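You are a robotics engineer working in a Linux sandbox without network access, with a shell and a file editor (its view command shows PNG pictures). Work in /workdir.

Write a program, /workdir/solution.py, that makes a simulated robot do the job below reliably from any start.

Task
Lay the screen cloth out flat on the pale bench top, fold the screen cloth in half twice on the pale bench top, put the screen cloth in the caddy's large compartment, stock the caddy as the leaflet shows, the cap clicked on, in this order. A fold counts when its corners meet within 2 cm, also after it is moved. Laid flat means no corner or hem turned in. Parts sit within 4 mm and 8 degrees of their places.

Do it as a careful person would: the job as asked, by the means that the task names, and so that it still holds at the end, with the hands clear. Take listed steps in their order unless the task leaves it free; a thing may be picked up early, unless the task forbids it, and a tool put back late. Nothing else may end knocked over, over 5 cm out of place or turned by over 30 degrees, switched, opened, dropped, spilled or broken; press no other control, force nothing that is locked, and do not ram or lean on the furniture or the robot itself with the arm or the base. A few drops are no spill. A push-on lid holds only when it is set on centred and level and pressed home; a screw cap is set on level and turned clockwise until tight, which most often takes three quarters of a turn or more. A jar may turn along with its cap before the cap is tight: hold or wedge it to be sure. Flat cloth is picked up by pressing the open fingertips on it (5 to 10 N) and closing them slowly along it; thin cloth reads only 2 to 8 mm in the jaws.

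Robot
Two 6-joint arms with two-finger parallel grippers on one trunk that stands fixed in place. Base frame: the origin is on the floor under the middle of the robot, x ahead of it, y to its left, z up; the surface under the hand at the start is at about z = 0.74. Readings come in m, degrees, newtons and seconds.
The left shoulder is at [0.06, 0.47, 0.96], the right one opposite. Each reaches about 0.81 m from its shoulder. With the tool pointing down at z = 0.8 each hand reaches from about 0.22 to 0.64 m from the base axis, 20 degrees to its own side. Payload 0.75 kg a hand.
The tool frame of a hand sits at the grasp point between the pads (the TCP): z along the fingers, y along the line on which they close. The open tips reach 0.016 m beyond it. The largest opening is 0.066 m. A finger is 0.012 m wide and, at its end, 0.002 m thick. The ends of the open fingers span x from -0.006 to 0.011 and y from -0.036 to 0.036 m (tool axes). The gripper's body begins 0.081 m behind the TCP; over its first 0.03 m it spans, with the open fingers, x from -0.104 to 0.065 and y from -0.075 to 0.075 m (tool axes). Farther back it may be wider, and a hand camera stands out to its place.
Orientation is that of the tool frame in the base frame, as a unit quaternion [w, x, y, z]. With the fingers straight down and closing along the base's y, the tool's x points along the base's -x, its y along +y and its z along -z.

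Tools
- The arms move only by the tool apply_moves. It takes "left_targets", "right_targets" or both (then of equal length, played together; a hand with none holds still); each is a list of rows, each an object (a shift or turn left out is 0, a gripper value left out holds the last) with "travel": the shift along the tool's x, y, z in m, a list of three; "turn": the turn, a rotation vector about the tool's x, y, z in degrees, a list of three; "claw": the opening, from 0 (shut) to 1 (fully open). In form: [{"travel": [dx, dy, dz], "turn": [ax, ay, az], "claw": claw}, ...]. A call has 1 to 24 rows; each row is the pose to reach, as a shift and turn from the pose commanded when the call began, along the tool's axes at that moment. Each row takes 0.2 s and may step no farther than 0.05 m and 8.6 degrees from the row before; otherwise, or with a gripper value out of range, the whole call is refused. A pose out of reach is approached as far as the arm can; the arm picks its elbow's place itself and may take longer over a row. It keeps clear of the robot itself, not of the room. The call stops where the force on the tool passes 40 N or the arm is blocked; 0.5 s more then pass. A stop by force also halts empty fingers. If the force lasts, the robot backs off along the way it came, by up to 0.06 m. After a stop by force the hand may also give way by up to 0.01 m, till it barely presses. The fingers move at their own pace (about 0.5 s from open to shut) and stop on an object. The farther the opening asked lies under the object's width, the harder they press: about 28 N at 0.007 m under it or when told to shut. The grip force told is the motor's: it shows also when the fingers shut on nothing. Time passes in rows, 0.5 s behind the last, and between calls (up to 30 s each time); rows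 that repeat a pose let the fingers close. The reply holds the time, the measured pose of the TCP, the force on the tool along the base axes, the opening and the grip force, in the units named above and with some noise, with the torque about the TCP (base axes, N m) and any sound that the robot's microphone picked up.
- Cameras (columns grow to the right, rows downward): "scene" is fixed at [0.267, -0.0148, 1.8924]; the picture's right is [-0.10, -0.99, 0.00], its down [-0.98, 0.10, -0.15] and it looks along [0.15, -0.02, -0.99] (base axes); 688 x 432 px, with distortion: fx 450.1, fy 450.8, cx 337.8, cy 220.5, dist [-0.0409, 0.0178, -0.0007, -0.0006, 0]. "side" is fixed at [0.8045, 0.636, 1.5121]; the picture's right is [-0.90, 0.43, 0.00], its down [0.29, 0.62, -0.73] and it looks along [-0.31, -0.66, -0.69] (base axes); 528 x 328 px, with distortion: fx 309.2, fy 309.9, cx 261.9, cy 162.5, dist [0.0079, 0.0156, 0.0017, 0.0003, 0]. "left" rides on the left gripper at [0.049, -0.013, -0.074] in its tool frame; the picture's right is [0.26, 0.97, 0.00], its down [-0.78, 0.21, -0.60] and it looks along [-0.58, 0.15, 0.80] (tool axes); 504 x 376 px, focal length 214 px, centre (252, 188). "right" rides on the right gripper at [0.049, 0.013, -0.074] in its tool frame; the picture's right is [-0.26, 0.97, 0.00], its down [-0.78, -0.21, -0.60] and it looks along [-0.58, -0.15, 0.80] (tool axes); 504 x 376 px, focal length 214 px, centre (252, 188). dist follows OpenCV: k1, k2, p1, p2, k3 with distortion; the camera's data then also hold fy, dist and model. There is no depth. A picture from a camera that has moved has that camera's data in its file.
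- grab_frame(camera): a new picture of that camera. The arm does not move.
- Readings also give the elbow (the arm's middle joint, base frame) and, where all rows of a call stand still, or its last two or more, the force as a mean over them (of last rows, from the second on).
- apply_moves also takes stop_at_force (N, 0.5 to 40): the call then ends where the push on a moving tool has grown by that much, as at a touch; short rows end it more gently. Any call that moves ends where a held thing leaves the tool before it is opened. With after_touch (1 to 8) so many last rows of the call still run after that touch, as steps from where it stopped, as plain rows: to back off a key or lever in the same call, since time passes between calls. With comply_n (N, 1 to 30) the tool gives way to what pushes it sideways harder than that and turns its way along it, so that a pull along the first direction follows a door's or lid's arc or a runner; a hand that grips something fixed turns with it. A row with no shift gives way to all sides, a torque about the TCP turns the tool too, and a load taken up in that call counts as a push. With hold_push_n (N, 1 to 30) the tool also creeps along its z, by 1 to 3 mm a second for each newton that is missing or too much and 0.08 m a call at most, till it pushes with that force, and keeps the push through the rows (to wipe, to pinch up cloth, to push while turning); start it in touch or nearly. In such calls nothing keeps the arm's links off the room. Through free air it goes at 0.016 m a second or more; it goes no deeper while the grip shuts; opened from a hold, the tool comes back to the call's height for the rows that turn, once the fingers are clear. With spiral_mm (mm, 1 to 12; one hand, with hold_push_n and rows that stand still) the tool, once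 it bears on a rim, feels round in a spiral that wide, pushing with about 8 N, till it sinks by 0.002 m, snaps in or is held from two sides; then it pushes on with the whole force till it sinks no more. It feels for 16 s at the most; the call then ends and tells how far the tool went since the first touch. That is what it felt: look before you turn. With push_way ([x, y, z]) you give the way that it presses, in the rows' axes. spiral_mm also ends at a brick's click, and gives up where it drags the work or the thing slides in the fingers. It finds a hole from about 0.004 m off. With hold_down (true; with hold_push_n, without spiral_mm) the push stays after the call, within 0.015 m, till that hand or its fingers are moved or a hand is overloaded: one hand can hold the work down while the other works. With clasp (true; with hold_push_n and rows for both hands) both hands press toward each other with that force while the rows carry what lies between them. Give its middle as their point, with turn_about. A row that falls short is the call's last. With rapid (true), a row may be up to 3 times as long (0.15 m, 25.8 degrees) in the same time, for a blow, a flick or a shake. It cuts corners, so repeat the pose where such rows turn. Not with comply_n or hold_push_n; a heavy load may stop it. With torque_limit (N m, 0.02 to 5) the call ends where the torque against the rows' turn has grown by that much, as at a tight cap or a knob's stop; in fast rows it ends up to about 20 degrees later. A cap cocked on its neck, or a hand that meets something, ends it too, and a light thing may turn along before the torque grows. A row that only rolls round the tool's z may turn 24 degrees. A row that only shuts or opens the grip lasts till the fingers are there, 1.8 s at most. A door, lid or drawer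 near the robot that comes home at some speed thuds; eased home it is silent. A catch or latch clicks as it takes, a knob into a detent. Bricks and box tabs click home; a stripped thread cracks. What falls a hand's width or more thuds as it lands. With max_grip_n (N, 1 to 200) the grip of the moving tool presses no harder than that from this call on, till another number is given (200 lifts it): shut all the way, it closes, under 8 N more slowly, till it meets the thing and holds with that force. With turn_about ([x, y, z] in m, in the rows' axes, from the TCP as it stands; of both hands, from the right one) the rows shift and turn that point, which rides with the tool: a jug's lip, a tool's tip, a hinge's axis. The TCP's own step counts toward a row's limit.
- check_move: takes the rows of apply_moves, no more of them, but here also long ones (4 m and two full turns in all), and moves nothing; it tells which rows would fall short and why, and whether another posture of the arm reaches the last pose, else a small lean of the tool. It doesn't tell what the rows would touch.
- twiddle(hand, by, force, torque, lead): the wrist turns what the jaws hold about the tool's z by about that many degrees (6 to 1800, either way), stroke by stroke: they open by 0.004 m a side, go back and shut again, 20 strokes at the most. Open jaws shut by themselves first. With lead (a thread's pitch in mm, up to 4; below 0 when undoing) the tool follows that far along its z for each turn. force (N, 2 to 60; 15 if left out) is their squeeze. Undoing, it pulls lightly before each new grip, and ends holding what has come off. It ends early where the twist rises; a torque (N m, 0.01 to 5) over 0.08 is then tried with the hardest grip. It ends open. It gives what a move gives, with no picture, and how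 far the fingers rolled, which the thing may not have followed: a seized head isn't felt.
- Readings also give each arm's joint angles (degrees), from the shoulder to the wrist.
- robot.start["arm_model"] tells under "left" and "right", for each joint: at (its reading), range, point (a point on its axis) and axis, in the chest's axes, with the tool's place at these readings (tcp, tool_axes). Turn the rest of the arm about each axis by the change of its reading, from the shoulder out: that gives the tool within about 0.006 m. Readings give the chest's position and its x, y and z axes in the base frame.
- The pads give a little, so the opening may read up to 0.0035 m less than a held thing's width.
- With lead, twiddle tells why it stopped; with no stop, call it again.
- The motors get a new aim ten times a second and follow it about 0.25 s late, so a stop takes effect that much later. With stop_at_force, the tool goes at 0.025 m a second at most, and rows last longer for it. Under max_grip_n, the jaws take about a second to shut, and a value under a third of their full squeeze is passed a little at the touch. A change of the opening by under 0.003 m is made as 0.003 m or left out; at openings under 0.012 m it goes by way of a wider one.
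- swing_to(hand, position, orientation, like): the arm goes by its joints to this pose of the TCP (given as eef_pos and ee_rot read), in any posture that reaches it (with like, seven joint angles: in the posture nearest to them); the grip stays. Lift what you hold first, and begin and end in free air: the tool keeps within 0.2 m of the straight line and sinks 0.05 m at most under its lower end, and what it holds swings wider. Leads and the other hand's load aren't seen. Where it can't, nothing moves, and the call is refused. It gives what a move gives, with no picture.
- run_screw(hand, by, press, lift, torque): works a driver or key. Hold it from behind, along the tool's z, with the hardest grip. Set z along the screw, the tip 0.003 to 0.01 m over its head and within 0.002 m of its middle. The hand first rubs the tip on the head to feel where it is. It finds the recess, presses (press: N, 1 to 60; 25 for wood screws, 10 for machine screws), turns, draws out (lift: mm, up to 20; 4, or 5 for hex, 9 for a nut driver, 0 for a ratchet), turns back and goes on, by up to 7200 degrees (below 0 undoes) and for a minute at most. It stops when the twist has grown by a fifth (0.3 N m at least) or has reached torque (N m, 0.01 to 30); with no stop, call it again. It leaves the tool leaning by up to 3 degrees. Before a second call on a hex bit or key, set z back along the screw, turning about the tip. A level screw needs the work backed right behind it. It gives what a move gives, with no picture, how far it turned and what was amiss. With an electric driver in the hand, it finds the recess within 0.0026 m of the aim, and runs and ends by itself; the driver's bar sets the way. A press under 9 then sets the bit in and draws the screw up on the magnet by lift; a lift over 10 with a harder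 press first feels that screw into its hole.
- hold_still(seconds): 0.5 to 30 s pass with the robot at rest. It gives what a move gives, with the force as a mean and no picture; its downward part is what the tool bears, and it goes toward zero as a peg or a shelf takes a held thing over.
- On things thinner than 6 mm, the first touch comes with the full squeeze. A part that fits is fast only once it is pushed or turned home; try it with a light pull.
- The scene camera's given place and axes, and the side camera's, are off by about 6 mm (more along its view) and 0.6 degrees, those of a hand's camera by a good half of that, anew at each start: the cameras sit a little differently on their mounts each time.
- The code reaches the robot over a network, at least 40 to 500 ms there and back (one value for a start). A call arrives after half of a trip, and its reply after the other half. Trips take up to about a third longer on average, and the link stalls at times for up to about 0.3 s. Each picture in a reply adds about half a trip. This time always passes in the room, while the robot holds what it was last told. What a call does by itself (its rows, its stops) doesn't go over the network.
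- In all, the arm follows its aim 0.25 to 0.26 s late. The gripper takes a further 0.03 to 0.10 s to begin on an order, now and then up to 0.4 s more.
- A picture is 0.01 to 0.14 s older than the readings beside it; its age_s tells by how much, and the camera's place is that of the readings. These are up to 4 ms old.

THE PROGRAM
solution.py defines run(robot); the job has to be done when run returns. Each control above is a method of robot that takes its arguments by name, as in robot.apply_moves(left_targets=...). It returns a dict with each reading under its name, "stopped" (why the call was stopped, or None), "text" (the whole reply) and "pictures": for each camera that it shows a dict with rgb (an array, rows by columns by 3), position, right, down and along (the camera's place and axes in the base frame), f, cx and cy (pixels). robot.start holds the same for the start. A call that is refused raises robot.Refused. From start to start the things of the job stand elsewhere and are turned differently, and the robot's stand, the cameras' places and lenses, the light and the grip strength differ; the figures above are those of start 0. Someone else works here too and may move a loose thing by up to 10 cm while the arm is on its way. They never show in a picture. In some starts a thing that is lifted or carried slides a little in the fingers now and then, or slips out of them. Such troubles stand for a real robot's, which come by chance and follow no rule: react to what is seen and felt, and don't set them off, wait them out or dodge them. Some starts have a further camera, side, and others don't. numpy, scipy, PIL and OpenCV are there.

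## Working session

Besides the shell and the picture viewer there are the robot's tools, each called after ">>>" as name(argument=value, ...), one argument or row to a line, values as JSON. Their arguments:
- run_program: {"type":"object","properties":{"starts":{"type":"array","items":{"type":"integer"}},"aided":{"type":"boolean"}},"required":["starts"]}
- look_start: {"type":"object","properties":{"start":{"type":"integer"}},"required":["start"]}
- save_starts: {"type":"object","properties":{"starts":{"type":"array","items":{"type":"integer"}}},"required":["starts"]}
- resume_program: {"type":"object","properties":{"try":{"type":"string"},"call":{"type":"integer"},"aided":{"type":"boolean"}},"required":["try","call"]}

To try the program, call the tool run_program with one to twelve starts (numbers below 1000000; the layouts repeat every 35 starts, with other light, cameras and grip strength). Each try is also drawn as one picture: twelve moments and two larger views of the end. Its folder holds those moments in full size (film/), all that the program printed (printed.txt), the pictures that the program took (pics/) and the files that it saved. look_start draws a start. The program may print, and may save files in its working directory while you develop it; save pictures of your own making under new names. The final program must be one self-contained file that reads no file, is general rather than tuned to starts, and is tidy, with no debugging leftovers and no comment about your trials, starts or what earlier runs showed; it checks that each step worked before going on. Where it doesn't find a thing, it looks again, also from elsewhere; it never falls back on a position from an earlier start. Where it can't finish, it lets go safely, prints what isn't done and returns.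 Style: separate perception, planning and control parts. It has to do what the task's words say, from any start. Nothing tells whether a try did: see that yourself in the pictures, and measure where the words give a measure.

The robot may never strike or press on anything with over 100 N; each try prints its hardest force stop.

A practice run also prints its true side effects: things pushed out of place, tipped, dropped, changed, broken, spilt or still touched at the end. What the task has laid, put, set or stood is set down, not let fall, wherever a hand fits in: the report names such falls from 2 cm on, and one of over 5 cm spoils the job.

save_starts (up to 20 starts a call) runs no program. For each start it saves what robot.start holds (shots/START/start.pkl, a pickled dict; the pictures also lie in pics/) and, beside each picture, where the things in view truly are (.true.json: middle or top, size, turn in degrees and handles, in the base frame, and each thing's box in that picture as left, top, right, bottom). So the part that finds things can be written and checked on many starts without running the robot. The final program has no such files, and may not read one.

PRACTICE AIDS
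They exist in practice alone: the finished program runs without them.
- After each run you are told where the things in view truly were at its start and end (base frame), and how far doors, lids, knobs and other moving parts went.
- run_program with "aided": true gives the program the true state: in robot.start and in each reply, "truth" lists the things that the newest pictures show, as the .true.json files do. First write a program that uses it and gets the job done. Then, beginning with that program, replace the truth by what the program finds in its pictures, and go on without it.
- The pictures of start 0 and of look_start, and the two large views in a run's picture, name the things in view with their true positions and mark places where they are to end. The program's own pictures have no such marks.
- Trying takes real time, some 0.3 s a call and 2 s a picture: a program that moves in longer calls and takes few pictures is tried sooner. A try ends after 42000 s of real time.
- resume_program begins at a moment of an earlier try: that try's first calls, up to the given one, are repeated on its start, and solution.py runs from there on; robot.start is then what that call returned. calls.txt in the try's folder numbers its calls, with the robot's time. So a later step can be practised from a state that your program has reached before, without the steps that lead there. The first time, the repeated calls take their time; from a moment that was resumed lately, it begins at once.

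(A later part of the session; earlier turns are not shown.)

```bash
cd /workdir; cat src/22_cloth_view.py src/34_plan_folds.py src/51_cloth_skills.py
```

```text
# ======================================================================================
# Perception: the cloth's outline
# ======================================================================================

CLOTH_SIDE = 0.294
CLOTH_Z = BENCH_Z + 0.002


def yellowness(view):
    """How much less blue than the bench top each warm pixel is: 0 on the wood, up to 0.6 on the cloth."""
    if "yellow" not in view.cache:
        tint = tints(view)
        warm = (tint[..., 0] > -0.16) & (tint[..., 0] < 0.24) & (tint[..., 2] > -1.3)
        view.cache["yellow"] = (1 - np.exp(-tint[..., 1])) * warm
    return view.cache["yellow"]


def cloth_mask(view, grid, z=CLOTH_Z):
    """The cloth on a map. Its sheen makes some folds pale, so the border is set by the yellow next to it."""
    yellow = remap(yellowness(view), grid.pixels(view, z))
    pixel = (view.pose.place[2] - z) / view.focal[0] / grid.cell
    rough = yellow > 0.13
    mask = shrink(rough, 2.2 * pixel) | (rough & (yellow > 0.5 * cv2.dilate(yellow, disc(2.5 * pixel))))
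    return grow(shrink(mask, 0.002 / grid.cell), 0.002 / grid.cell), yellow


def polygon_area(points):
    x, y = points.T
    return 0.5 * float(x @ np.roll(y, -1) - y @ np.roll(x, -1))


def resampled(ring, step):
    """Evenly spaced points along a closed line."""
    ring = np.vstack([ring, ring[:1]])
    way = np.r_[0, np.cumsum(length(np.diff(ring, axis=0)))]
    marks = np.linspace(0, way[-1], max(int(way[-1] / step), 8), endpoint=False)
    return np.stack([np.interp(marks, way, ring[:, k]) for k in range(2)], -1)


def crossing(*lines):
    """Where the straight lines through two sets of points meet."""
    normals = np.array([np.linalg.svd(points - points.mean(0))[2][1] for points in lines])
    return np.linalg.lstsq(normals, [normal @ points.mean(0) for normal, points in zip(normals, lines)], rcond=None)[0]


class Outline:
    """The cloth's outline on the bench, anticlockwise."""
    STEP = 0.002

    def __init__(self, points):
        self.points = resampled(points if polygon_area(points) > 0 else points[::-1], self.STEP)
        self.area = polygon_area(self.points)
        self.share = self.area / CLOTH_SIDE ** 2
        moments = cv2.moments(self.points.astype(np.float32) * 1000)
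        self.middle = np.array([moments["m10"], moments["m01"]]) / moments["m00"] / 1000

    def along(self, index, way):
        """The point so far along the outline from the point with that index."""
        return self.points[(index + int(round(way / self.STEP))) % len(self.points)]

    def nearest(self, point):
        return int(length(self.points - point[:2]).argmin())

    def depth(self, points):
        """How far inside the outline each point lies; negative outside."""
        ring = (self.points * 1000).astype(np.float32)
        return np.array([cv2.pointPolygonTest(ring, (float(x), float(y)), True)
                         for x, y in np.atleast_2d(points)[:, :2] * 1000]) / 1000

    def angles(self, span):
        """The inner angle at each point, between the points span before and behind it."""
        index = np.arange(len(self.points))
        back, ahead = self.along(index, -span) - self.points, self.along(index, span) - self.points
        return np.degrees(np.arctan2(ahead[:, 0] * back[:, 1] - ahead[:, 1] * back[:, 0], (back * ahead).sum(1))) % 360

    def tips(self, span=0.03, widest=135):
        """The indices of the outline's sharp points, sharpest first."""
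        angles, reach = self.angles(span), int(span / self.STEP)
        around_each = np.min([np.roll(angles, shift) for shift in range(-reach, reach + 1)], axis=0)
        return sorted(np.flatnonzero((angles <= around_each) & (angles < widest)), key=lambda i: angles[i])

    def outward(self, index, span=0.03):
        """The direction in which the outline points at a tip, or faces on an edge."""
        chord = unit(self.points[index] - self.along(index, -span)) + unit(self.along(index, span) - self.points[index])
        return unit([chord[1], -chord[0]])

    def bulge(self, first, second):
        """How far the outline strays from the straight line between two of its points, on the straighter side."""
        low, high = sorted((first, second))
        along = unit(self.points[high] - self.points[low])
        off = abs((self.points - self.points[low]) @ [-along[1], along[0]])
        return float(min(off[low:high + 1].max(), np.r_[off[high:], off[:low + 1]].max()))

    def corners(self):
        """The indices of the four points that lie farthest into the corners of the smallest box round the outline."""
        angle = cv2.minAreaRect(self.points.astype(np.float32) * 1000)[2]
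        return [int((self.points @ direction(angle + 45 + 90 * k)).argmax()) for k in range(4)]

    def box(self):
        """The width and the length of the smallest box round the outline."""
        return np.sort(cv2.minAreaRect(self.points.astype(np.float32) * 1000)[1]) / 1000

    def spread(self, way):
        """How widely the outline is spread in a direction."""
        return float(np.std(self.points @ way))

    def stretch(self, index, first, last):
        """The points from so far to so far along the outline from the point with that index."""
        return self.points[(index + np.arange(int(first / self.STEP), int(last / self.STEP) + 1)) % len(self.points)]

    def full_corner(self, index, near=0.035, far=0.09):
        """Where the straight stretches of outline before and behind a corner would meet."""
        return crossing(self.stretch(index, -far, -near), self.stretch(index, near, far))

    def frame(self):
        """The corners of the four straight lines through the middles of the sides."""
        corners, count = self.corners(), len(self.points)
        spans = [(after - index) % count * self.STEP for index, after in zip(corners, np.roll(corners, -1))]
        sides = [self.stretch(index, 0.17 * span, 0.83 * span) for index, span in zip(corners, spans)]
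        return np.array([crossing(sides[k - 1], sides[k]) for k in range(4)])

    def weave(self):
        """The ends of five lines from side to side, in each of the two directions of the weave."""
        frame, lines = self.frame(), []
        for a, b, c, d in (frame, np.roll(frame, 1, 0)):
            for ends in np.linspace([a, d], [b, c], 11)[1::2]:
                lines.append(ends + self.depth(ends)[:, None] * unit(ends - ends[::-1]))
        return np.reshape(lines, (2, 5, 2, 2))

    def side_facing(self, way):
        """The middle of the side that faces a direction, and the way in from there."""
        frame = self.frame()
        sides = [((frame[k] + frame[k - 1]) / 2, direction(heading(frame[k] - frame[k - 1]) + 90)) for k in range(4)]
        return min(sides, key=lambda side: side[1] @ way)

    def full_corners(self):
        return np.array([self.full_corner(index) for index in self.corners()])

    def sides(self):
        """The lengths of the sides between those corners, and how far the outline strays from each."""
        corners = self.corners()
        pairs = list(zip(corners, corners[1:] + corners[:1]))
        return np.array([(length(self.points[a] - self.points[b]), self.bulge(a, b)) for a, b in pairs]).T


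def lies_flat(cloth):
    """Whether the outline is that of the whole square, with all its corners and hems out."""
    corners = cloth.full_corners()
    return (cloth.share > 0.93 and length(corners - np.roll(corners, 1, 0)).min() > CLOTH_SIDE - 0.017
            and cloth.depth(corners).min() > -0.0085 and cloth.sides()[1].max() < 0.012)


def lies_folded(cloth, folds, leeway=0.0):
    """Whether the outline is that of the square folded in half so often; a layer that is out of line widens or skews it."""
    size, corners = np.array([CLOTH_SIDE / 2, CLOTH_SIDE / folds]), cloth.full_corners()
    sides = np.sort(length(corners - np.roll(corners, 1, 0))) - np.repeat(size, 2)
    diagonal = length(corners[:2] - corners[2:]).max() - length(size)
    most = (0.007, 0.0105)[folds - 1] + leeway
    return (-0.014 - leeway < sides.min() and sides.max() < most and -0.004 - leeway < diagonal < most - 0.001
            and cloth.depth(corners).min() > -0.0115 - leeway and abs(cloth.share * 2 ** folds - 1) < 0.07 + 8 * leeway)


def see_cloth(view, floor_at, z=CLOTH_Z):
    """The outline of the largest yellow patch on the bench, or None."""
    grid = Grid(np.array([0.1, -0.75]), np.array([0.9, 0.65]), 0.001)
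    mask, yellow = cloth_mask(view, grid, z)
    patches = [patch for patch in blobs(mask, smallest=6000)
               if np.percentile(yellow[patch], 90) > 0.25 and (floor_at(grid.xy[patch]) > 0).mean() > 0.6]
    if not patches:
        return None
    ring = max(cv2.findContours(patches[0].astype(np.uint8), cv2.RETR_EXTERNAL, cv2.CHAIN_APPROX_NONE)[0], key=len)
    return Outline(grid.place(ring[:, 0, ::-1].astype(float)))


# ======================================================================================
# Planning: folding the cloth and taking it to the caddy
#
# For each fold both hands lift the cloth by the ends of the line on which it is to
# fold, so that the halves hang side by side, and lay it down trailing.
# ======================================================================================

FOLD_HANG, SPINE_HANG = 0.129, 0.126          # how far the cloth hangs below the fingertips in the first and the second fold
RIDGE_LIFT, RIDGE_DRAWS = 0.015, (0.035, 0.026) # how high and how far the doubled cloth is drawn, so that it rises in a ridge
RIDGE_SPAN = 0.115                            # between the hands on that ridge
DOUBLED_SHAPE = [(0.045, 0.12), (0.02, 0.147), (-0.135, 0.147), (-0.135, -0.147), (0.02, -0.147), (0.045, -0.12)]      # with room to draw it
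SCOOP_WIDTHS = np.linspace(0.05, 0, 11)
# Stations of the hand that draws the folded cloth: how far to the left of the compartment's middle, how high, how far rolled
UP_TO_CADDY = [(0.23, 0.045, 45), (0.2, 0.013, 45)]
INTO_CADDY = [(0.11, 0.06, 45), (-0.03, 0.055, 45), (-0.058, 0.02, 32)]


def ways_about(best, ways):
    return {way: ((way - best) / 18) ** 2 for way in ways}


def drawing_out(hang):
    """Ways back from the end, and heights, along which a doubled cloth is drawn over the bench, taut, before it is lowered."""
    return [(hang + 0.095, hang + 0.012), (hang + 0.03, hang - 0.018), (0.088, hang - 0.034), (0.042, 0.058), (0.0, 0.012)]


def slipped_out(pose):
    return pose.shifted(-0.05 * pose.axes[:, 2])


def tipping_over(path, way, angle):
    """The path with the hand tipping over towards the heading way as it sinks, so that the fold in its fingers lies down."""
    shares = [np.clip((BENCH_Z + 0.1 - pose.tip[2]) / 0.08, 0, 1) for pose in path]
    turn = np.radians(angle) * np.r_[direction(way + 90), 0]
    return [Pose.with_tip(pose.tip, turn_matrix(share * turn) @ pose.axes) for pose, share in zip(path, shares)]


def tipped_far(errors, paths, way, solids):
    """The paths with each hand tipping over as far as it can."""
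    for side in SIDES[::-1]:
        for angle in range(45, 0, -5):
            option = {**paths, side: tipping_over(paths[side], way, angle)}
            whole = {hand: [*path, path[-1], slipped_out(path[-1])] for hand, path in option.items()}
            if all(reach_left(errors[side], pose) > 1 for pose in whole[side]) and paths_clear(whole, solids):
                paths = option
                log('tipped', side, angle)  #D
                break
    return paths


def plan_hang_and_lay(errors, bench, grips, lifted, trail, tilts=(0, 0), wider=0.0):
    """Paths that raise the cloth by two pinches, lifted so high already, and lay it down on a trail; and their heading."""
    key, twists = bar_between(grips, lifted)
    top = np.r_[key[:2], BENCH_Z + trail.steps[0][1] + 0.033, key[3], key[4] + wider]
    rising = bar_paths(errors, [key, top], twists, tilts)
    if paths_clear(rising, bench.solids()) and (lay := plan_bar_lay(errors, bench, top, twists, trail, tilts)):
        laying = tipped_far(errors, *lay, bench.solids())
        return {side: rising[side] + laying[side] for side in SIDES}, lay[1]
    return None


def second_fold_strain(bench, ends, way):
    """What it costs the hands to get at the line of the second fold, if the first is laid down at these places."""
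    left, right = (lean_to_reach(side, at_height(ends - back * direction(way), BENCH_Z)) for side, back in zip(SIDES, (0, 0.085)))
    room = np.min([solid.beside(ends + 0.09 * direction(way)) for solid in TRUNK + bench.standing()], axis=0)
    return sum(np.maximum(excess, 0) ** 2 for excess in ((left - 8) / 6, (right + 5) / 5, (0.11 - room) / 0.01))


def plan_first_fold(errors, bench):
    """Pinches at the two ends of a middle line of the flat cloth, paths that lay it down doubled, and their heading.
    It is laid aslant, so that both hands can get at the line of the second fold."""
    frame, options = bench.cloth.frame(), []
    middles = (frame + np.roll(frame, 1, 0)) / 2
    for ends in middles[[[0, 2], [2, 0], [1, 3], [3, 1]]]:
        along = unit(ends[1] - ends[0])
        spots = [Spot(end + 0.014 * way, heading(along), 0, 0.04) for end, way in zip(ends, (along, -along))]
        options += itertools.islice(pinch_pairs(errors, spots, bench.solids()), 4)
    trail = Trail(drawing_out(FOLD_HANG), DOUBLED_SHAPE, ways_about(145, range(130, 171, 8)), partial(second_fold_strain, bench))
    for grips in sorted(options, key=lambda grips: sum(grip.cost for grip in grips.values())):
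        if lay := plan_hang_and_lay(errors, bench, grips, 0.035, trail):
            return grips, *lay
    return None


def beside_ridge(errors, grip):
    """From where the right hand comes to the ridge, past the left one."""
    return replace(grip, place=grip.place + 0.12 * direction(grip.yaw - 90)).hovering(errors)


def spine_grips(errors, bench, fold, inward):
    """The ways to take the line of the second fold, best first: the left hand's pinch by the first fold,
    and both hands' grips on the ridge that it has drawn. The hands lean apart to make room."""
    yaw, solids = heading(inward), bench.solids()
    for draw, roll, tilt in itertools.product(RIDGE_DRAWS, (0, -10), (30, 35, 25, 40, 45)):
        first = Pinch(fold + 0.015 * inward, yaw, tilt, 0.046)
        drawn = first.place - draw * inward
        grips = {"left": replace(first, place=drawn), "right": Pinch(drawn + RIDGE_SPAN * inward, yaw, tilt - 37, 0.04, roll=roll)}
        if (first.possible(errors["left"], solids) and all(grip.possible(errors[side], solids) for side, grip in grips.items())
                and transit({"left": grips["left"].above(RIDGE_LIFT), "right": stowed("right")},
                            {"right": beside_ridge(errors["right"], grips["right"])}, 0.25)):
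            yield first, grips


def plan_second_fold(errors, bench):
    """The left hand's pinch, both hands' grips on the ridge, paths that lay the cloth down with its spine
    towards the caddy, and their heading."""
    near = bench.corner[0] + 0.18, max(bench.caddy.middle[1] + 0.29, -0.08)
    trail = Trail(drawing_out(SPINE_HANG), sheet_shape(0.125, 0.135), ways_about(-100, range(-131, -90, 8)),
                  lambda ends, _: (length(ends - near) / 0.08) ** 2)
    for first, grips in spine_grips(errors, bench, *bench.cloth.side_facing(bench.fold_faces)):
        if lay := plan_hang_and_lay(errors, bench, grips, RIDGE_LIFT, trail, [grip.tilt for grip in grips.values()]):
            log('F2 plan', mm(first.place), round(first.yaw), [g.tilt for g in grips.values()], [mm(p[-1].tip[:2]) for p in lay[0].values()], lay[1])  #D
            return first, grips, *lay
    return None


def slanted(place, height, way, roll):
    """The key for a hand that draws the cloth towards the heading way, rolled so that its fingers point back along it."""
    return [*place, BENCH_Z + height, way + 90, 0, -roll]


def plan_spine_draw(errors, bench, stations):
    """The poses in which the closing fingers take the middle of the spine, the lower one sliding under it, and a path
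    that draws the cloth through the stations. It never hangs free, and the drag evens out its layers."""
    middle, inward = bench.cloth.side_facing(bench.fold_faces)
    spine, way, box = middle - bench.cloth.depth(middle)[0] * inward, heading(-inward), bench.compartment()
    for roll in (45, 40, 35, 30, 25):
        closing = [slanted(spine + (0.024 - out) * inward, max(0.003 + up, 0.007), way, roll)
                   for out, up in np.outer(SCOOP_WIDTHS / 2, direction(roll))]
        keys = [slanted(box.place((0, across)), height, box.yaw - 90, min(roll, most)) for across, height, most in stations]
        paths = [hand_path(errors, rows) for rows in (closing, filled_in([closing[-1], slanted(spine, 0.05, way, roll), *keys]))]
        if all(paths_clear({errors.side: path}, bench.solids(), 0.002) for path in paths):
            log('carry plan', mm(spine), round(way), roll)  #D
            return paths
    return None


# ======================================================================================
# Control: pinching, stretching and laying the cloth
# ======================================================================================

CLOTH_HELD = 0.0009               # shut fingers read less than this when they are empty
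FOUR_LAYERS = 0.0024              # and more than this with a ridge of the doubled cloth between them
LET_GO = 0.032                    # at a smaller opening the cloth clings to the fingers


def follow(rig, paths, **options):
    """Follow paths with hands that hold the cloth."""
    stopped = rig.play(paths, **options)["stopped"]
    if stopped or any(rig.arms[side].width < CLOTH_HELD for side in paths):
        raise Mishap(f"the cloth is not in the fingers, or the hand was stopped: {stopped}")


def close_slowly(rig, grips):
    """Shut the fingers over rows that all but stand still, so that they move at the rows' pace."""
    rows = max(8, round(max(grip.opening for grip in grips.values()) / 0.0055))
    rig.play({side: [rig.arms[side].goal.shifted(UP * 0.0002 * (row % 2)) for row in range(rows + 3)] for side in grips},
             {side: np.linspace(grip.opening, 0, rows + 1)[1:] for side, grip in grips.items()})


def check_hold(rig, sides, least=CLOTH_HELD):
    log('hold', [rig.arms[side].width for side in sides])  #D
    if any(rig.arms[side].width < least for side in sides):
        raise Mishap("the fingers have not caught the cloth")


def bear_down(rig, sides, force):
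    """Let the hands creep down till they press on the bench with that force."""
    down = unit(np.mean([-UP @ rig.arms[side].goal.axes for side in sides], axis=0))
    return rig.play({side: [rig.arms[side].goal] * 5 for side in sides}, hold_push_n=force, push_way=down.tolist())


def lift_off(rig, sides, height=0.035, opening=None):
    """Lift the hands from the bench; having crept, they need their commanded poses made known again."""
    goals = {side: rig.arms[side].goal.shifted(UP * height) for side in sides}
    rig.play({side: straight(rig.arms[side].goal, goal.shifted(-UP * 0.01), count=3) for side, goal in goals.items()},
             opening and {side: opening for side in sides})
    for side, goal in goals.items():
        rig.swing(side, goal)


def come_down(rig, grips, heights=(0.012, 0.007, 0.003, 0.001)):
    """Bring the hands over the places of some pinches, and down till they all but touch."""
    rig.travel({side: grip.hovering(rig.arms[side].errors) for side, grip in grips.items()}, openings={side: grip.opening for side, grip in grips.items()})
    stopped = rig.glide({side: grip.above(0.018) for side, grip in grips.items()}, 0.2, max_grip_n=200)["stopped"]
    if stopped or any(length(rig.arms[side].pose.tip - rig.arms[side].goal.tip) > 0.012 for side in grips):
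        raise Mishap("a hand met something on its way to the cloth")
    rig.play({side: [grip.above(height) for height in heights] for side, grip in grips.items()})


def pinch(rig, grips, force=6.0, lift=0.035):
    """Press the open fingertips on the cloth, close them slowly, and lift a little.
    A hand that has missed the cloth before may have touched it with one finger only: it is rolled a little, each way in turn."""
    come_down(rig, {side: replace(grip, roll=(0, 2.5, -2.5)[rig.arms[side].misses % 3]) for side, grip in grips.items()})
    bear_down(rig, grips, force + 3 * any(rig.arms[side].misses for side in grips))
    close_slowly(rig, grips)
    log('pinched', {side: (mm(grip.place), round(grip.yaw), grip.tilt, rig.arms[side].width, mm(rig.arms[side].pose.tip - grip.above(0).tip), round(float(rig.arms[side].force[2])), rig.arms[side].misses) for side, grip in grips.items()})  #D
    arms = [rig.arms[side] for side in grips]
    for arm in arms:
        arm.misses = arm.misses + 1 if arm.width < CLOTH_HELD else 0
    if any(arm.misses for arm in arms):
        lift_off(rig, grips, lift, LET_GO)
        raise Mishap("the fingers have not caught the cloth")
    lift_off(rig, grips, lift)
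    check_hold(rig, grips)


def take_ridge(rig, side, grip):
    """Close the fingers on the ridge that the other hand has drawn."""
    rig.travel({side: beside_ridge(rig.errors[side], grip)}, openings={side: grip.opening})
    rig.move(side, grip.above(0.06))
    film(rig, "ridge", [side, "side"])  #D
    rig.move(side, grip.above(0.01 + abs(grip.roll) / 8000), speed=0.08)
    close_slowly(rig, {side: grip})
    check_hold(rig, SIDES)


def scoop(rig, side, poses):
    """Take the folded cloth by its spine with a slanted hand, going through these poses as the fingers close."""
    rig.travel({side: poses[0].shifted(UP * 0.14)}, openings={side: SCOOP_WIDTHS[0]})
    rig.move(side, poses[0].shifted(UP * 0.017))
    rig.play({side: [poses[0].shifted(UP * height) for height in (0.009, 0.004, 0.001, 0)] + poses + poses[-1:] * 2},
             {side: np.r_[[SCOOP_WIDTHS[0]] * 4, SCOOP_WIDTHS]})
    check_hold(rig, [side], FOUR_LAYERS)


def stretch(rig, key, twists):
    """Draw the hands apart till the cloth between them is taut; give the bar's key then."""
    gap = lambda: length(rig.arms["left"].pose.tip - rig.arms["right"].pose.tip)
    while key[4] < 0.42:
        wider = key + [0, 0, 0, 0, 0.014]
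        paths = bar_paths(rig.errors, [key, wider], twists)
        if paths is None:
            break
        follow(rig, paths)
        key = wider
        if key[4] - gap() > 0.006:
            break
    log('taut', mm(gap()), mm(key[4]), [rig.arms[side].width for side in SIDES])  #D
    return np.r_[key[:4], gap() - 0.002]


def sweep(rig, goals, opening=0.0):
    """Press the fingertips down and take them along the bench to their goals, opening evenly on the way; then lift them."""
    shares = np.r_[[0.0] * 5, eased(12), 1.0]
    rig.play({side: [rig.arms[side].goal] * 5 + straight(rig.arms[side].goal, goal, count=12) for side, goal in goals.items()},
             {side: rig.arms[side].opening * (1 - shares) + opening * shares for side in goals}, hold_push_n=3.0)
    log('swept', {s: (a.width, mm(a.goal.tip[:2]), mm(a.pose.tip - a.goal.tip), a.force.round().tolist()) for s, a in rig.arms.items() if s in goals})  #D
    film(rig, 'swept', goals)  #D
    lift_off(rig, goals)


def draw_along(rig, presses, shifts):
    """Press on the cloth at two places and shift them: apart, to take out the pleats between, or both the same way."""
    come_down(rig, presses)
    sweep(rig, {side: rig.arms[side].goal.shifted(np.r_[shift, 0]) for side, shift in shifts.items()})


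def stroke(rig, side, start, end):
    come_down(rig, {side: start})
    film(rig, 'stroke', [side])  #D
    sweep(rig, {side: end.above(0.001)}, end.opening)


def release(rig, sides):
    """Let go of the cloth and lift the hands clear of it; give the places where they were."""
    places = np.array([rig.arms[side].pose.tip[:2] for side in sides])
    if any(rig.arms[side].opening < LET_GO for side in sides):
        rig.grip({side: LET_GO for side in sides}, rows=2)
    rig.glide({side: rig.arms[side].goal.shifted(UP * 0.05) for side in sides}, speed=0.12)
    return places


def slip_out(rig, sides):
    """Let go with slanted hands: draw the lower fingers out from under the cloth before lifting them."""
    rig.grip({side: LET_GO for side in sides}, rows=2)
    rig.glide({side: slipped_out(rig.arms[side].goal) for side in sides}, speed=0.12)


def put_down_anyhow(rig, bench):
    """After a mishap, lower whatever of the cloth is still held on to the bench and let go."""
    for side in SIDES:
        if not rig.arms[side].in_step:
            rig.resume(side)
    held = [side for side in SIDES if rig.arms[side].opening < 0.01 and rig.arms[side].width > CLOTH_HELD]
    if len(held) == 1 and rig.arms[held[0]].pose.tip[2] > SAFE_Z:
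        arm = rig.arms[held[0]]
        rig.stow(*(side for side in SIDES if side not in held))
        rig.travel({arm.side: over_work_area(arm.errors, bench, arm.pose.tip[2])})
        rig.move(arm.side, over_work_area(arm.errors, bench, BENCH_Z + 0.05))
    elif held:
        rig.glide({side: rig.arms[side].goal.shifted(UP * min(BENCH_Z + 0.05 - rig.arms[side].goal.tip[2], 0)) for side in held})
    rig.grip({side: 0.05 for side in SIDES}, rows=2)
```

```bash
cd /workdir; cat src/31_plan_hands.py; cat dev/dbg.py dev/t12.py
```

```text
# ======================================================================================
# Planning: pinches, and ways for one or two hands that hold the cloth
# ======================================================================================

PINCH_OPENING = 0.035
ROW_STEP = 0.03
WRIST_REACH = 0.592


def lean_to_reach(side, tips, hand=HAND + TIP[2], reach=WRIST_REACH):
    """How far the fingers must lean away from the shoulder to bring their tips to these points; 180 out of reach."""
    way = np.asarray(tips) - SHOULDER[side]
    share = (length(way) ** 2 + hand ** 2 - reach ** 2) / (2 * hand * length(way))
    lean = np.degrees(np.arctan2(way[..., 2], length(way[..., :2])) + np.arcsin(np.clip(share, -1, 1)))
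    return np.where(share < 0.99, lean, 180.0)


def reaching(errors, tip, yaw, tilt=0.0, roll=0.0):
    """A pose with the fingers tilted towards the heading yaw and rolled to the right of it,
    and leaning outwards no more than they must; or None."""
    radial = rot_z(heading(tip - SHOULDER[errors.side]))
    axes = radial.T @ hand_axes(yaw, tilt) @ rot_x(roll)
    out, across, up = axes[:, 2] * (HAND + TIP[2])
    least = lean_to_reach(errors.side, tip, np.hypot(out, up), np.sqrt(WRIST_REACH ** 2 - across ** 2))
    for lean in np.arange(max(least - np.degrees(np.arctan2(out, -up)), 0), 95, 2.0):
        pose = Pose.with_tip(tip, radial @ rot_y(-lean) @ axes)
        if reach_left(errors, pose) > 1.5:
            return pose
    return None


def level_tilt(side, tip, yaw):
    """The least tilt with which level fingertips reach a point; 0 if there is none."""
    tilts = np.array(sorted(range(-32, 42, 2), key=abs))
    wrists = [Pose.with_tip(tip, hand_axes(yaw, tilt)).point([0, 0, -HAND]) for tilt in tilts]
    return float(tilts[np.argmax(length(np.array(wrists) - SHOULDER[side]) < WRIST_REACH)])


def filled_in(keys, turning=6.0):
    """Rows from key to key; a key is x, y, z, a heading, and anything else that changes evenly."""
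    keys = np.array(keys, float)
    counts = np.maximum(length(np.diff(keys[:, :3], axis=0)) / ROW_STEP, abs(np.diff(keys[:, 3])) / turning).astype(int) + 1
    return np.vstack([np.linspace(a, b, count + 1)[1:] for a, b, count in zip(keys, keys[1:], counts)])


def hand_path(errors, rows):
    """Poses for rows of x, y, z, yaw, tilt and perhaps roll; None if one is out of reach."""
    path = []
    for row in rows:
        path.append(reaching(errors, np.array(row[:3]), *row[3:]))
        if path[-1] is None:
            return None
    return path


def bar_tip(side, key):
    """Where a hand's tips are for a key of the bar: the middle, heading and length of the line from left to right."""
    return np.r_[key[:2] + MIRROR[side] * key[4] / 2 * direction(key[3]), key[2]]


def bar_paths(errors, keys, twists, tilts=(0, 0)):
    """Poses of both hands for keys of the bar. Near the bench they tilt further, if that keeps the fingertips level."""
    paths = {}
    low = np.array(keys)[:, 2] < BENCH_Z + 0.05
    level = [max([tilt] + [level_tilt(side, bar_tip(side, key), key[3] + twists[side]) for key in np.array(keys)[low]], key=abs)
             for side, tilt in zip(SIDES, tilts)]
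    rows = filled_in(np.c_[keys, np.where(low[:, None], level, tilts)])
    for i, side in enumerate(SIDES):
        paths[side] = hand_path(errors[side], [[*bar_tip(side, row), row[3] + twists[side], row[5 + i]] for row in rows])
        if paths[side] is None:
            return None
    return paths


def paths_clear(paths, solids, margin=0.003):
    """Whether there are paths, and hands with shut fingers keep clear of each other and of the solids on them."""
    if paths is None or None in paths.values():
        return False
    some = {side: path[::-2] for side, path in paths.items()}
    return (all(clearance(hand_balls(pose, 0.004), solids) > margin for path in some.values() for pose in path)
            and (len(some) == 1 or paths_apart(some) > 0.008))


@dataclass
class Spot:
    """A place on the cloth to pinch. The fingers raise a ridge with this heading, give or take the slack."""
    place: np.ndarray
    ridge: float
    slack: float = 30.0
    opening: float = PINCH_OPENING
    floor: float = BENCH_Z


@dataclass
class Pinch:
    """A way to pinch a spot with both fingertips on the bench."""
    place: np.ndarray
    yaw: float
    tilt: float
    opening: float
    cost: float = 0.0
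    floor: float = BENCH_Z
    roll: float = 0.0

    def above(self, height):
        """The pose with the fingertips' lowest edge so high over the floor."""
        lowest = 0.005 * abs(np.sin(np.radians(self.tilt)))
        return Pose.with_tip(at_height(self.place, self.floor + height + lowest), hand_axes(self.yaw, self.tilt) @ rot_x(self.roll))

    def dipping(self, way, angle):
        """The same with the hand rolled, so that the finger on the side of the heading way is the lower."""
        return replace(self, roll=angle * np.sign(wrap(way - self.yaw)))

    def key(self, height):
        return [*self.place, self.floor + height, self.yaw, self.tilt]

    def hovering(self, errors):
        return reaching(errors, at_height(self.place, SAFE_Z), self.yaw, self.tilt)

    def possible(self, errors, solids):
        return (all(reach_left(errors, self.above(height)) > 1 for height in (-0.004, 0.035))
                and self.hovering(errors) is not None
                and all(clearance(hand_balls(self.above(height), self.opening + 0.004), solids) > 0.003
                        for height in (0, 0.03, 0.07)))


def pinches(errors, spot, solids):
    """The ways for one hand to pinch a spot, best first."""
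    found, radial = [], heading(spot.place - SHOULDER[errors.side][:2])
    if lean_to_reach(errors.side, at_height(spot.place, BENCH_Z)) > 42:
        return found
    for flip, off in itertools.product((0, 180), np.arange(-90, 90, 15.0)):
        yaw = radial + wrap(spot.ridge + flip + off - radial)
        least = level_tilt(errors.side, at_height(spot.place, BENCH_Z), yaw)
        for tilt in (least + np.copysign(more, least) for more in (0, 12, 24)) if abs(off) <= spot.slack else ():
            cost = (off / 40) ** 2 + (tilt / 35) ** 2 + ((yaw - radial) / 200) ** 2
            option = Pinch(spot.place, yaw, tilt, spot.opening, cost, spot.floor)
            if abs(tilt) < 42 and option.possible(errors, solids):
                found.append(option)
                break
    return sorted(found, key=lambda option: option.cost)


def both_fit(errors, grips):
    """Whether the hands can come to their pinches together."""
    over = {side: grip.hovering(errors[side]) for side, grip in grips.items()}
    return (min(arms_apart(over), arms_apart({side: grip.above(0) for side, grip in grips.items()})) > 0.016
            and transit({side: stowed(side) for side in SIDES}, over, 0.25) is not None)


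def pinch_pairs(errors, spots, solids):
    """The ways to pinch two spots, the first with the left hand, best first."""
    left = pinches(errors["left"], spots[0], solids)
    right = pinches(errors["right"], spots[1], solids) if left else []
    for pair in sorted(itertools.product(left, right), key=lambda pair: pair[0].cost + pair[1].cost):
        if both_fit(errors, dict(zip(SIDES, pair))):
            yield dict(zip(SIDES, pair))


def bar_between(grips, height=0.0):
    """The key of the bar between two pinches, and each hand's yaw against it."""
    left, right = (grips[side].place for side in SIDES)
    way = -90 + wrap(heading(right - left) + 90)
    return np.r_[(left + right) / 2, BENCH_Z + height, way, length(right - left)], {side: grips[side].yaw - way for side in SIDES}


def room_at(bench, places):
    """How far places on the bench are from its edges and from the things on it."""
    solids = [bench.tray, bench.caddy, *bench.standing()]
    return np.min([solid.beside(places) - 0.06 * (solid.top > CARRY_Z) for solid in solids]
                  + [places[..., 0] - bench.corner[0] + 0.005, bench.corner[0] + 0.46 - places[..., 0]], axis=0)


def over_work_area(errors, bench, z):
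    place = bench.work_area().middle / 2 + [0.18, 0.01 - 0.05 * MIRROR[errors.side]]
    return reaching(errors, at_height(place, z), heading(place - SHOULDER[errors.side][:2]))


def paying_out(hang, end=0.008):
    """Ways back from the end, and heights, along which a hanging cloth first grazes the bench and is then paid out."""
    return [(hang + 0.04, hang + 0.012), (hang - 0.025, hang - 0.02), (0.42 * hang, max(0.55 * hang, end + 0.03)), (0.0, end)]


@dataclass
class Trail:
    """How a hanging cloth is to be laid down behind the fingertips."""
    steps: list             # the fingertips' ways back from the end, and their heights
    shape: list             # the cloth's outline about the end: ahead, to the left
    ways: dict              # the headings in which the fingertips may travel, each with a cost
    rate: object = None     # gives further costs for ends and a heading, if it matters where the cloth lies

    def keys(self, end, way, *rest):
        return np.array([[*(end - back * direction(way)), BENCH_Z + height, *rest] for back, height in self.steps])

    def sites(self, bench, sides, gap=0.0):
        """Costs, ends and headings, best first."""
        grid = Grid(bench.place(0.02, 0.84), bench.place(0.42, 0.26), 0.0125)
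        ends, sites = grid.xy.reshape(-1, 2), []
        outline = resampled(np.array(self.shape), 0.03)
        for way, cost in self.ways.items():
            room = room_at(bench, ends[:, None] + outline @ rot_z(way)[:2, :2].T).min(1)
            cost = cost + (self.rate(ends, way) if self.rate else 0) + (np.maximum(0.022 - room, 0) / 0.012) ** 2
            for side, (back, height) in itertools.product(sides, (self.steps[0], (0, 0.008))):
                tips = ends - back * direction(way) + [0, -MIRROR[side] * gap / 2] @ rot_z(wrap(way, 180))[:2, :2].T
                lean = np.maximum(lean_to_reach(side, at_height(tips, BENCH_Z + height)), 0)
                cost = cost + (lean / (25 if back == 0 else 60)) ** 2 + 50 * (lean > (42 if back == 0 else 90))
                cost = cost + (np.maximum(tips[:, 0] - bench.corner[0] - 0.44, 0) / 0.01) ** 2 + (np.maximum(0.23 - tips[:, 0], 0) / 0.02) ** 2
            sites += [(cost[i], ends[i], way) for i in np.argsort(cost)[:40:5]]
        return sorted(sites, key=lambda site: site[0])
import pickle, time, os, traceback
from PIL import Image
np.set_printoptions(precision=4, suppress=True, linewidth=250)
T0=time.time(); NP=[0]; RIG=[None]; TRUTH={}
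def mm(a): return np.round(1000*np.asarray(a,float),1).tolist()
def log(*a):
    r=RIG[0]
    with open('log.txt','a') as f: print('[%d t%.0f]'%(r.robot.n,r.reply['t']) if r else '',*a,file=f)
def thing(rig,name): return TRUTH.get(name)
def true_part(rig,part):
    t=TRUTH.get(part.name)
    return 'TRUE(%s foot %.1f tilt %s%s)'%(mm(t['centre'][:2]),1000*t['foot_top_z'][0],t['tilt'],'' if t['n']==rig.robot.n else ' old') if t else 'TRUE?'
def shot(view,tag,pieces=(),k=1):
    im=np.ascontiguousarray(np.clip(view.rgb,0,255).astype(np.uint8))
    for P,c in pieces: cv2.polylines(im,[cv2.convexHull((view.project(P).clip(-2000,2000)*16).astype(np.int32))],True,(255,0,255),1,cv2.LINE_AA,4)
    Image.fromarray(im).save('s%03d_%s.jpg'%(RIG[0].robot.n,tag),quality=92)
def pack(v): return dict(rgb=np.clip(v.rgb+0.5,0,255).astype(np.uint8),place=v.pose.place,axes=v.pose.axes,focal=v.focal,centre=v.centre,dist=v.distortion,hidden=v.hidden)
def state(rig):
    return dict(scene=(rig.scene_pose.place,rig.scene_pose.axes),arms={s:dict(e=a.errors.values,cmd=(a.command.place,a.command.axes),aim=a.aim,way=a.way,trim=a.trim,opening=a.opening) for s,a in rig.arms.items()})
def load_state(rig,name):
    d=pickle.load(open(name,'rb')); rig.scene_pose=Pose(*d['scene'])
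    for s,a in rig.arms.items():
        v=d['arms'][s]; a.errors.values=v['e']; a.command=Pose(*v['cmd']); a.aim=v['aim']; a.way=v['way']; a.trim=v['trim']; a.opening=v['opening']; a.in_step=True
    rig.robot.n=d['n']; return d
class Counted:
    def __init__(s,robot,base=0): s._r=robot; s.n=base; s.start=robot.start; s.Refused=robot.Refused; s.note(robot.start)
    def note(s,r):
        for t in r.get('truth') or []: TRUTH[t['name']]={**t,'n':s.n}
    def __getattr__(s,k):
        f=getattr(s._r,k)
        def g(**kw):
            r=f(**kw); s.n+=1; s.note(r); L=r['text'].split('\n'); i=[j for j,l in enumerate(L) if l.startswith('chest axes')]
            note=[l for l in L[i[0]+1:] if not l.startswith('stops so far')] if i else []
            if note or r.get('stopped'): log('NOTE',k,' | '.join(note)[:400],'STOPPED',r.get('stopped'),{a:b for a,b in r.items() if 'sound' in a or 'hear' in a})
            return r
        return g
def begin(robot,path=None):
    rig=RIG[0]=Rig(Counted(robot))
    if path: rig.extra=load_state(rig,'/workdir/runs/'+path)
    return rig
def checkpoint(rig,name,**extra):
    rig.take(rig.robot.hold_still(seconds=0.5))
    pickle.dump({**state(rig),'n':rig.robot.n,**extra},open(name+'.pkl','wb')); log('CHECKPOINT',name,'real %.0f'%(time.time()-T0))
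def top_view(view,marks=(),lo=(0.2,-0.6),hi=(0.75,0.5),cell=0.0015,outline=None):
    g=Grid(np.array(lo),np.array(hi),cell); im=np.clip(cv2.remap(view.rgb.astype(np.float32),g.pixels(view),None,cv2.INTER_CUBIC),0,255).astype(np.uint8)
    if outline is not None: cv2.polylines(im,[(g.index(outline.points)[:,::-1]*16).astype(np.int32)],True,(0,0,255),1,cv2.LINE_AA,4)
    for k,m in enumerate(marks):
        p=tuple(int(v) for v in g.index(np.array(m))[::-1]); cv2.circle(im,p,3,(255,0,0),1); cv2.putText(im,str(k),(p[0]+4,p[1]-4),0,.4,(255,0,0),1)
    return im
def top(rig,tag,view=None,extra=(),**kw):
    view=view or rig.look('scene'); c=TRUTH.get('screen cloth') or {}
    Image.fromarray(top_view(view,list(c.get('own_corners',[]))+list(extra),**kw)).save('s%03d_%s_top.jpg'%(rig.robot.n,tag),quality=92)
    return view
def keep(view,tag,h=None):
    rig=RIG[0]; d=dict(view=pack(view),truth={k:v for k,v in TRUTH.items()},n=rig.robot.n)
    if h is not None:
        hand=h.arm.pose; g=h.held.carried(h.grip,hand)
        d.update(part=h.part.name,side=h.side,hand=(hand.place,hand.axes),guess=(g.foot,g.axis),width=h.arm.width,seated=[p.name for p in h.bench.seated],caddy=(h.bench.caddy.middle,h.bench.caddy.yaw))
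    pickle.dump(d,open('k%03d_%s.pkl'%(rig.robot.n,tag),'wb'))
def tc():
    t=TRUTH.get('screen cloth'); return np.array(t['own_corners'])
def clog(tag):
    t=TRUTH.get('screen cloth')
    if t: C=tc(); log(tag,'corners',np.round(C*1000).astype(int).tolist(),'gaps',np.round(1000*length(C[:,None]-C[None])[np.triu_indices(4,1)]).astype(int).tolist(),'open',t['lies_open'],'top',t['top_z'],'' if t['n']==RIG[0].robot.n else 'old')
def csnap(scene,bench,tag,extra=()):
    rig=RIG[0]; o=bench.cloth; clog(tag)
    if o is None: return
    l,b=o.sides(); log(tag,'area %.3f'%(o.area/CLOTH_SIDE**2),'sides',mm(l),'bulge',mm(b),'miss',mm(-o.depth(o.full_corners())),'FLAT' if lies_flat(o) else '')
    top(rig,tag,scene,lo=bench.place(-0.02,1.04),hi=bench.place(0.46,0.08),cell=0.0016)
    pickle.dump(dict(view=pack(scene),outline=o.points,truth=dict(TRUTH),held=np.array(extra),corner=bench.corner,tray=(bench.tray.middle,bench.tray.yaw),caddy=(bench.caddy.middle,bench.caddy.yaw)),open('c%03d_%s.pkl'%(rig.robot.n,tag),'wb'))
FILM=[]
def film(rig,tag,cams):
    if tag in FILM:
        for c in cams:
            try: shot(rig.look(c),tag+'_'+c[0])
            except rig.robot.Refused: pass
        clog(tag)
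def rejoin(robot,path,n):
    rig=begin(robot,path); rig.robot.n=n
    for s in SIDES: rig.arms[s].lost_command(); rig.arms[s].opening=rig.arms[s].width; rig.resume(s)
    return rig
SNAPS=itertools.count()
def stage_hook(rig,bench,k): checkpoint(rig,'st%d_%d'%(k,rig.robot.n+1),faces=bench.fold_faces)
def layers(bench,order):
    C=tc()*1000; m,inw=bench.cloth.side_facing(bench.fold_faces); m=m*1000; rt=np.array([inw[1],-inw[0]])
    log('LAYERS u',np.round((C[order,:2]-m)@inw).astype(int),'v',np.round((C[order,:2]-m)@rt).astype(int),'z',np.round(C[order,2]-740).astype(int),'max %.0f'%length(C[:,None]-C[None]).max(),'top',TRUTH['screen cloth']['top_z'],'share %.2f'%(4*bench.cloth.share),mm(bench.cloth.box()))
def layer_order():
    C=tc(); r=np.argsort(C[:,1]); R=sorted(r[:2],key=lambda i:C[i,2]); L=sorted(r[2:],key=lambda i:C[i,2]); return [R[1],R[0],L[0],L[1]]
def mid_hook(bench): pass
class Enough(Exception): pass
FILM+=['creased','both']; CAP_T=2300
ORDER=[None]
def f1(rig,bench):
    grips=needed(plan_first_fold(rig.errors,bench))[0]; key,tw=bar_between(grips); F=tc()
    r=np.argsort(F[:,:2]@direction(key[3])); f=lambda i:F[i,:2]@direction(key[3]+90); o=sorted(r[:2],key=f)+sorted(r[2:],key=f)   # Lb Lt Rb Rt
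    ORDER[0]=[o[3],o[2],o[0],o[1]]; fold_once(rig,bench)
def mid_hook(bench): layers(bench,ORDER[0])
def q(k):
    def g(bench):
        if LAST[0] is not bench.cloth: layers(bench,ORDER[0])
        LAST[0]=bench.cloth; return OLD[k][2](bench)
    return g
OLD=list(CLOTH_STEPS); LAST=[None]
for k in (1,2,3): CLOTH_STEPS[k]=(OLD[k][0],f1 if k==1 else OLD[k][1],q(k))
_spread=spread_once
def spread_once(rig,*a):
    if rig.reply['t']>CAP_T: raise Enough()
    return _spread(rig,*a)
_handle=handle
def handle(rig,*a):
    if rig.reply['t']>CAP_T+200: raise Enough()
    return _handle(rig,*a)
def run(robot):
    rig=begin(robot)
    try:
        bench=find_bench(rig,get_ready(rig)); checkpoint(rig,'ready')
        for part in PARTS: search(rig,bench,part)
        put_cloth_away(rig,bench,[])
        if rig.reply['t']<1300: log('AGAIN'); put_cloth_away(rig,bench,[])
        stock_caddy(rig,bench); log('ALL STOCKED')
    except Exception: log(traceback.format_exc())
    log('real',time.time()-T0)
```

```bash
cd /workdir/runs; ls | tail -30; grep -h "open" 067_start45/log.txt | tail -12 | cut -c1-260; cat ../dev/sum6.py; python3 - <<'E'
import pickle,glob
f=sorted(glob.glob('/workdir/runs/067_start45/c*_f27.pkl'))[0]
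d=pickle.load(open(f,'rb')); print(d['truth']['screen cloth'])
E
```

```text
066_start26
066_start27
066_start28
066_start30
066_start31
066_start32
066_start34
066_start6
067_start36
067_start38
067_start39
067_start40
067_start42
067_start45
067_start48
067_start49
067_start52
067_start54
067_start56
067_start57
068_start52
069_start52
070_start52
071_start52
072_start52
073_start52
074_start52
075_start52
076_start52
077_start52
[913 t2029] f59 corners [[299, -258, 741], [580, -236, 746], [563, 52, 747], [304, 2, 750]] gaps [282, 407, 260, 289, 364, 264] open 0.97 top 0.753 
[925 t2053] f60 corners [[299, -257, 741], [580, -236, 746], [563, 52, 747], [306, 6, 746]] gaps [282, 406, 263, 289, 366, 261] open 0.97 top 0.752 
[935 t2074] f61 corners [[298, -256, 741], [580, -236, 746], [563, 52, 747], [303, 15, 764]] gaps [283, 406, 272, 289, 374, 263] open 0.96 top 0.764 
[946 t2098] hang corners [[426, -187, 861], [442, -187, 1038], [465, 98, 1079], [399, 83, 884]] gaps [178, 361, 272, 289, 314, 206] open 0.12 top 1.094 
[954 t2114] f62 corners [[519, -252, 741], [349, -255, 747], [345, 37, 745], [484, 8, 744]] gaps [170, 337, 262, 292, 296, 142] open 0.75 top 0.765 
[964 t2136] hang corners [[456, -179, 1078], [428, -192, 860], [418, 99, 849], [426, 86, 1067]] gaps [220, 362, 267, 291, 347, 219] open 0.11 top 1.093 
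[974 t2159] f63 corners [[573, -217, 741], [369, -264, 741], [305, 22, 741], [498, 35, 745]] gaps [209, 359, 263, 293, 326, 193] open 0.75 top 0.77 
[986 t2188] f64 corners [[569, -218, 743], [364, -266, 741], [276, 14, 741], [519, 31, 744]] gaps [211, 374, 254, 294, 335, 244] open 0.82 top 0.766 
[999 t2218] f65 corners [[580, -213, 741], [364, -266, 741], [276, 13, 741], [523, 48, 741]] gaps [222, 379, 267, 293, 352, 249] open 0.87 top 0.766 
[1011 t2248] f66 corners [[607, -198, 741], [347, -277, 741], [262, 4, 741], [517, 50, 741]] gaps [272, 400, 264, 294, 369, 259] open 0.96 top 0.757 
[1024 t2277] f67 corners [[615, -191, 741], [347, -277, 741], [261, 4, 741], [513, 56, 741]] gaps [281, 404, 267, 294, 372, 257] open 0.97 top 0.75 
[1034 t2300] f68 corners [[615, -190, 741], [347, -277, 741], [261, 4, 741], [512, 56, 742]] gaps [282, 404, 267, 294, 372, 256] open 0.97 top 0.751 
# whole history: sum6.py RUN [v]
import sys,glob,re
V=len(sys.argv)>2
for d in sorted(glob.glob('/workdir/runs/%s_start*'%sys.argv[1]),key=lambda s:int(s.split('start')[1])):
    out=[]; act=''; gap=[]
    if V and d.split('start')[1] not in sys.argv[2:] and sys.argv[2]!='v': continue
    for l in open(d+'/log.txt'):
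        if re.match(r'\S*(Error|Trouble|Mishap)',l): out.append(l.strip()[:70])
        m=re.match(r'\[(\d+) t(\d+)\] (.*)',l)
        if not m: continue
        r=m[3]
        if r.startswith('DID'):
            w=r.split(); act+={'shallow':'S','deep':'D','strip':'1:','pull':'p','slide':'sl'}.get(w[1],w[1])+(w[2][0] if w[1] in('shallow','deep') else '')
        elif k:=re.match('MISHAP (fold it in half again|fold it in half|put it in the caddy) (.*)',r):
            if 'does not lie' not in k[2]: out.append('X%s(%s)'%({21:'F2',15:'F1',19:'C'}[len(k[1])],k[2][-28:]))
        elif r.startswith('MISHAP'): act+='X'
        elif (k:=re.match(r'f(\d+) area ([\d.]+) .*miss \[(.*)\] *(FLAT)?',r)):
            a=float(k[2])
            if V: out.append('%s%s%.0f%s%s'%('#%s:'%k[1] if int(k[1])%10==0 else '',act,100*a,'/%.0f'%max(map(float,k[3].split(','))) if a>0.9 else '','F' if k[4] else ''))
            act=''
        elif r.startswith('LAYERS'): gap.append(re.search(r'max (\d+)',r)[1])
        elif k:=re.match(r'f\d+ corners .* gaps \[(.*)\] open',r): g=sorted(map(int,k[1].split(',')))
        elif k:=re.match('STEP (.*) (True|False)',r):
            n={'lay':'FLAT','put':'C'}.get(k[1][:3],'F2' if 'again' in k[1] else 'F1')
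            out.append('%s@%s'%(n,m[2]) if n=='FLAT' else '%s%s%s'%(n,'+' if k[2]=='True' else '-',g[1] if n=='F1' else '>'.join(gap))); gap=[]
        elif r.startswith(('AGAIN','ALL STOCKED','END')): out.append(r[:60]+'@'+m[2])
    print(d.split('start')[1],'|',' '.join(out))
{'name': 'screen cloth', 'centre': [0.43, -0.109, 0.742], 'corners': [[0.301, 0.028, 0.752], [0.294, -0.265, 0.741], [0.58, -0.247, 0.746], [0.572, 0.041, 0.741]], 'top_z': 0.763, 'own_corners': [[0.294, -0.265, 0.741], [0.58, -0.247, 0.746], [0.572, 0.041, 0.741], [0.3, 0.019, 0.763]], 'lies_open': 0.97, 'n': 472}
```

```bash
cd /workdir/dev; python3 sum6.py 067; python3 sum6.py 066; python3 sum6.py 055
```

```text
36 | FLAT@1338 F1-52 FLAT@2221 FLAT@2416 F1-36
38 | FLAT@557 F1-5 FLAT@916 F1+5 F2+25>24 C+11 AGAIN@1111 FLAT@2370 F1+10 F2-28>29
39 | FLAT@762 F1+11 F2-74>74 FLAT@1997 F1+22 F2-34>34
40 | 
42 | FLAT@730 F1+11 F2+17>13 C+7 AGAIN@931 FLAT@1344 F1+10 F2-55>55 FLAT@2249 F1+22 F2-79>79
45 | 
48 | FLAT@504 F1+5 F2-16>15 FLAT@1385 F1+5 F2-40>40
49 | FLAT@543 F1+10 F2+21>21 C+22 AGAIN@747 FLAT@1366 F1+8 F2-45>45
52 | FLAT@390 F1+3 F2-43>43 FLAT@965 F1+8 F2-23>21 FLAT@2003 F1-22
54 | FLAT@980 F1+5 XF2(rs have not caught the ridge) FLAT@1473 F1+4 F2-20>15
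56 | <run_path>.Trouble: the cameras could not be calibrated on the bench t
57 | FLAT@1292 F1+7 F2-21>21 FLAT@1961 F1+11 F2-85>85
6 | FLAT@1118 F1+7 XF2(rs have not caught the cloth)
12 | FLAT@1280 F1-24
21 | <run_path>.Trouble: no hand can get at the cloth
23 | FLAT@1027 F1+9 F2+14 C+14>13
25 | FLAT@538 F1+4 F2+37 C+37>34 ALL STOCKED@1230
26 | FLAT@1036 F1+20 F2+24 C+24>20
27 | FLAT@542 F1+4 F2+14 C+14>11 ALL STOCKED@1098
28 | FLAT@653 F1+3 XF2(rs have not caught the cloth)
30 | 
31 | FLAT@568 F1-25 FLAT@900 F1+5 XF2(rs have not caught the cloth) FLAT@1265 F1+10 XF2(rs have not caught the cloth)
32 | FLAT@687 F1+17 F2+29 C+29>17 ALL STOCKED@1313
34 | FLAT@948 F1+16 XF2(rs have not caught the cloth) F2+188 XC(ay to do that with the cloth) XC(ay to do that with the cloth) XC(ay to do that with the cloth)
0 | FLAT@654 F1+8 F2+37 C+37>26 <run_path>.Trouble: no hand can get at the dusting brush
2 | FLAT@597 F1+12 F2+24 C+24>8
5 | 
8 | FLAT@601 F1-21
9 | FLAT@545 F1+28 F2+65 C+65>50
11 | FLAT@598 F1+7 F2+33 C+33>31 ALL STOCKED@1199
13 | 
15 | FLAT@446 F1+4 XF2(rs have not caught the cloth) F2+39 C+39>16 <run_path>.Trouble: no hand can get at the air bulb
16 | FLAT@868 F1+22 F2+38 C+38>34
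18 | FLAT@760 F1+11 F2+30 C+30>16
20 | FLAT@373 F1+10 F2+30 C+30>19 ALL STOCKED@962
24 | 
```

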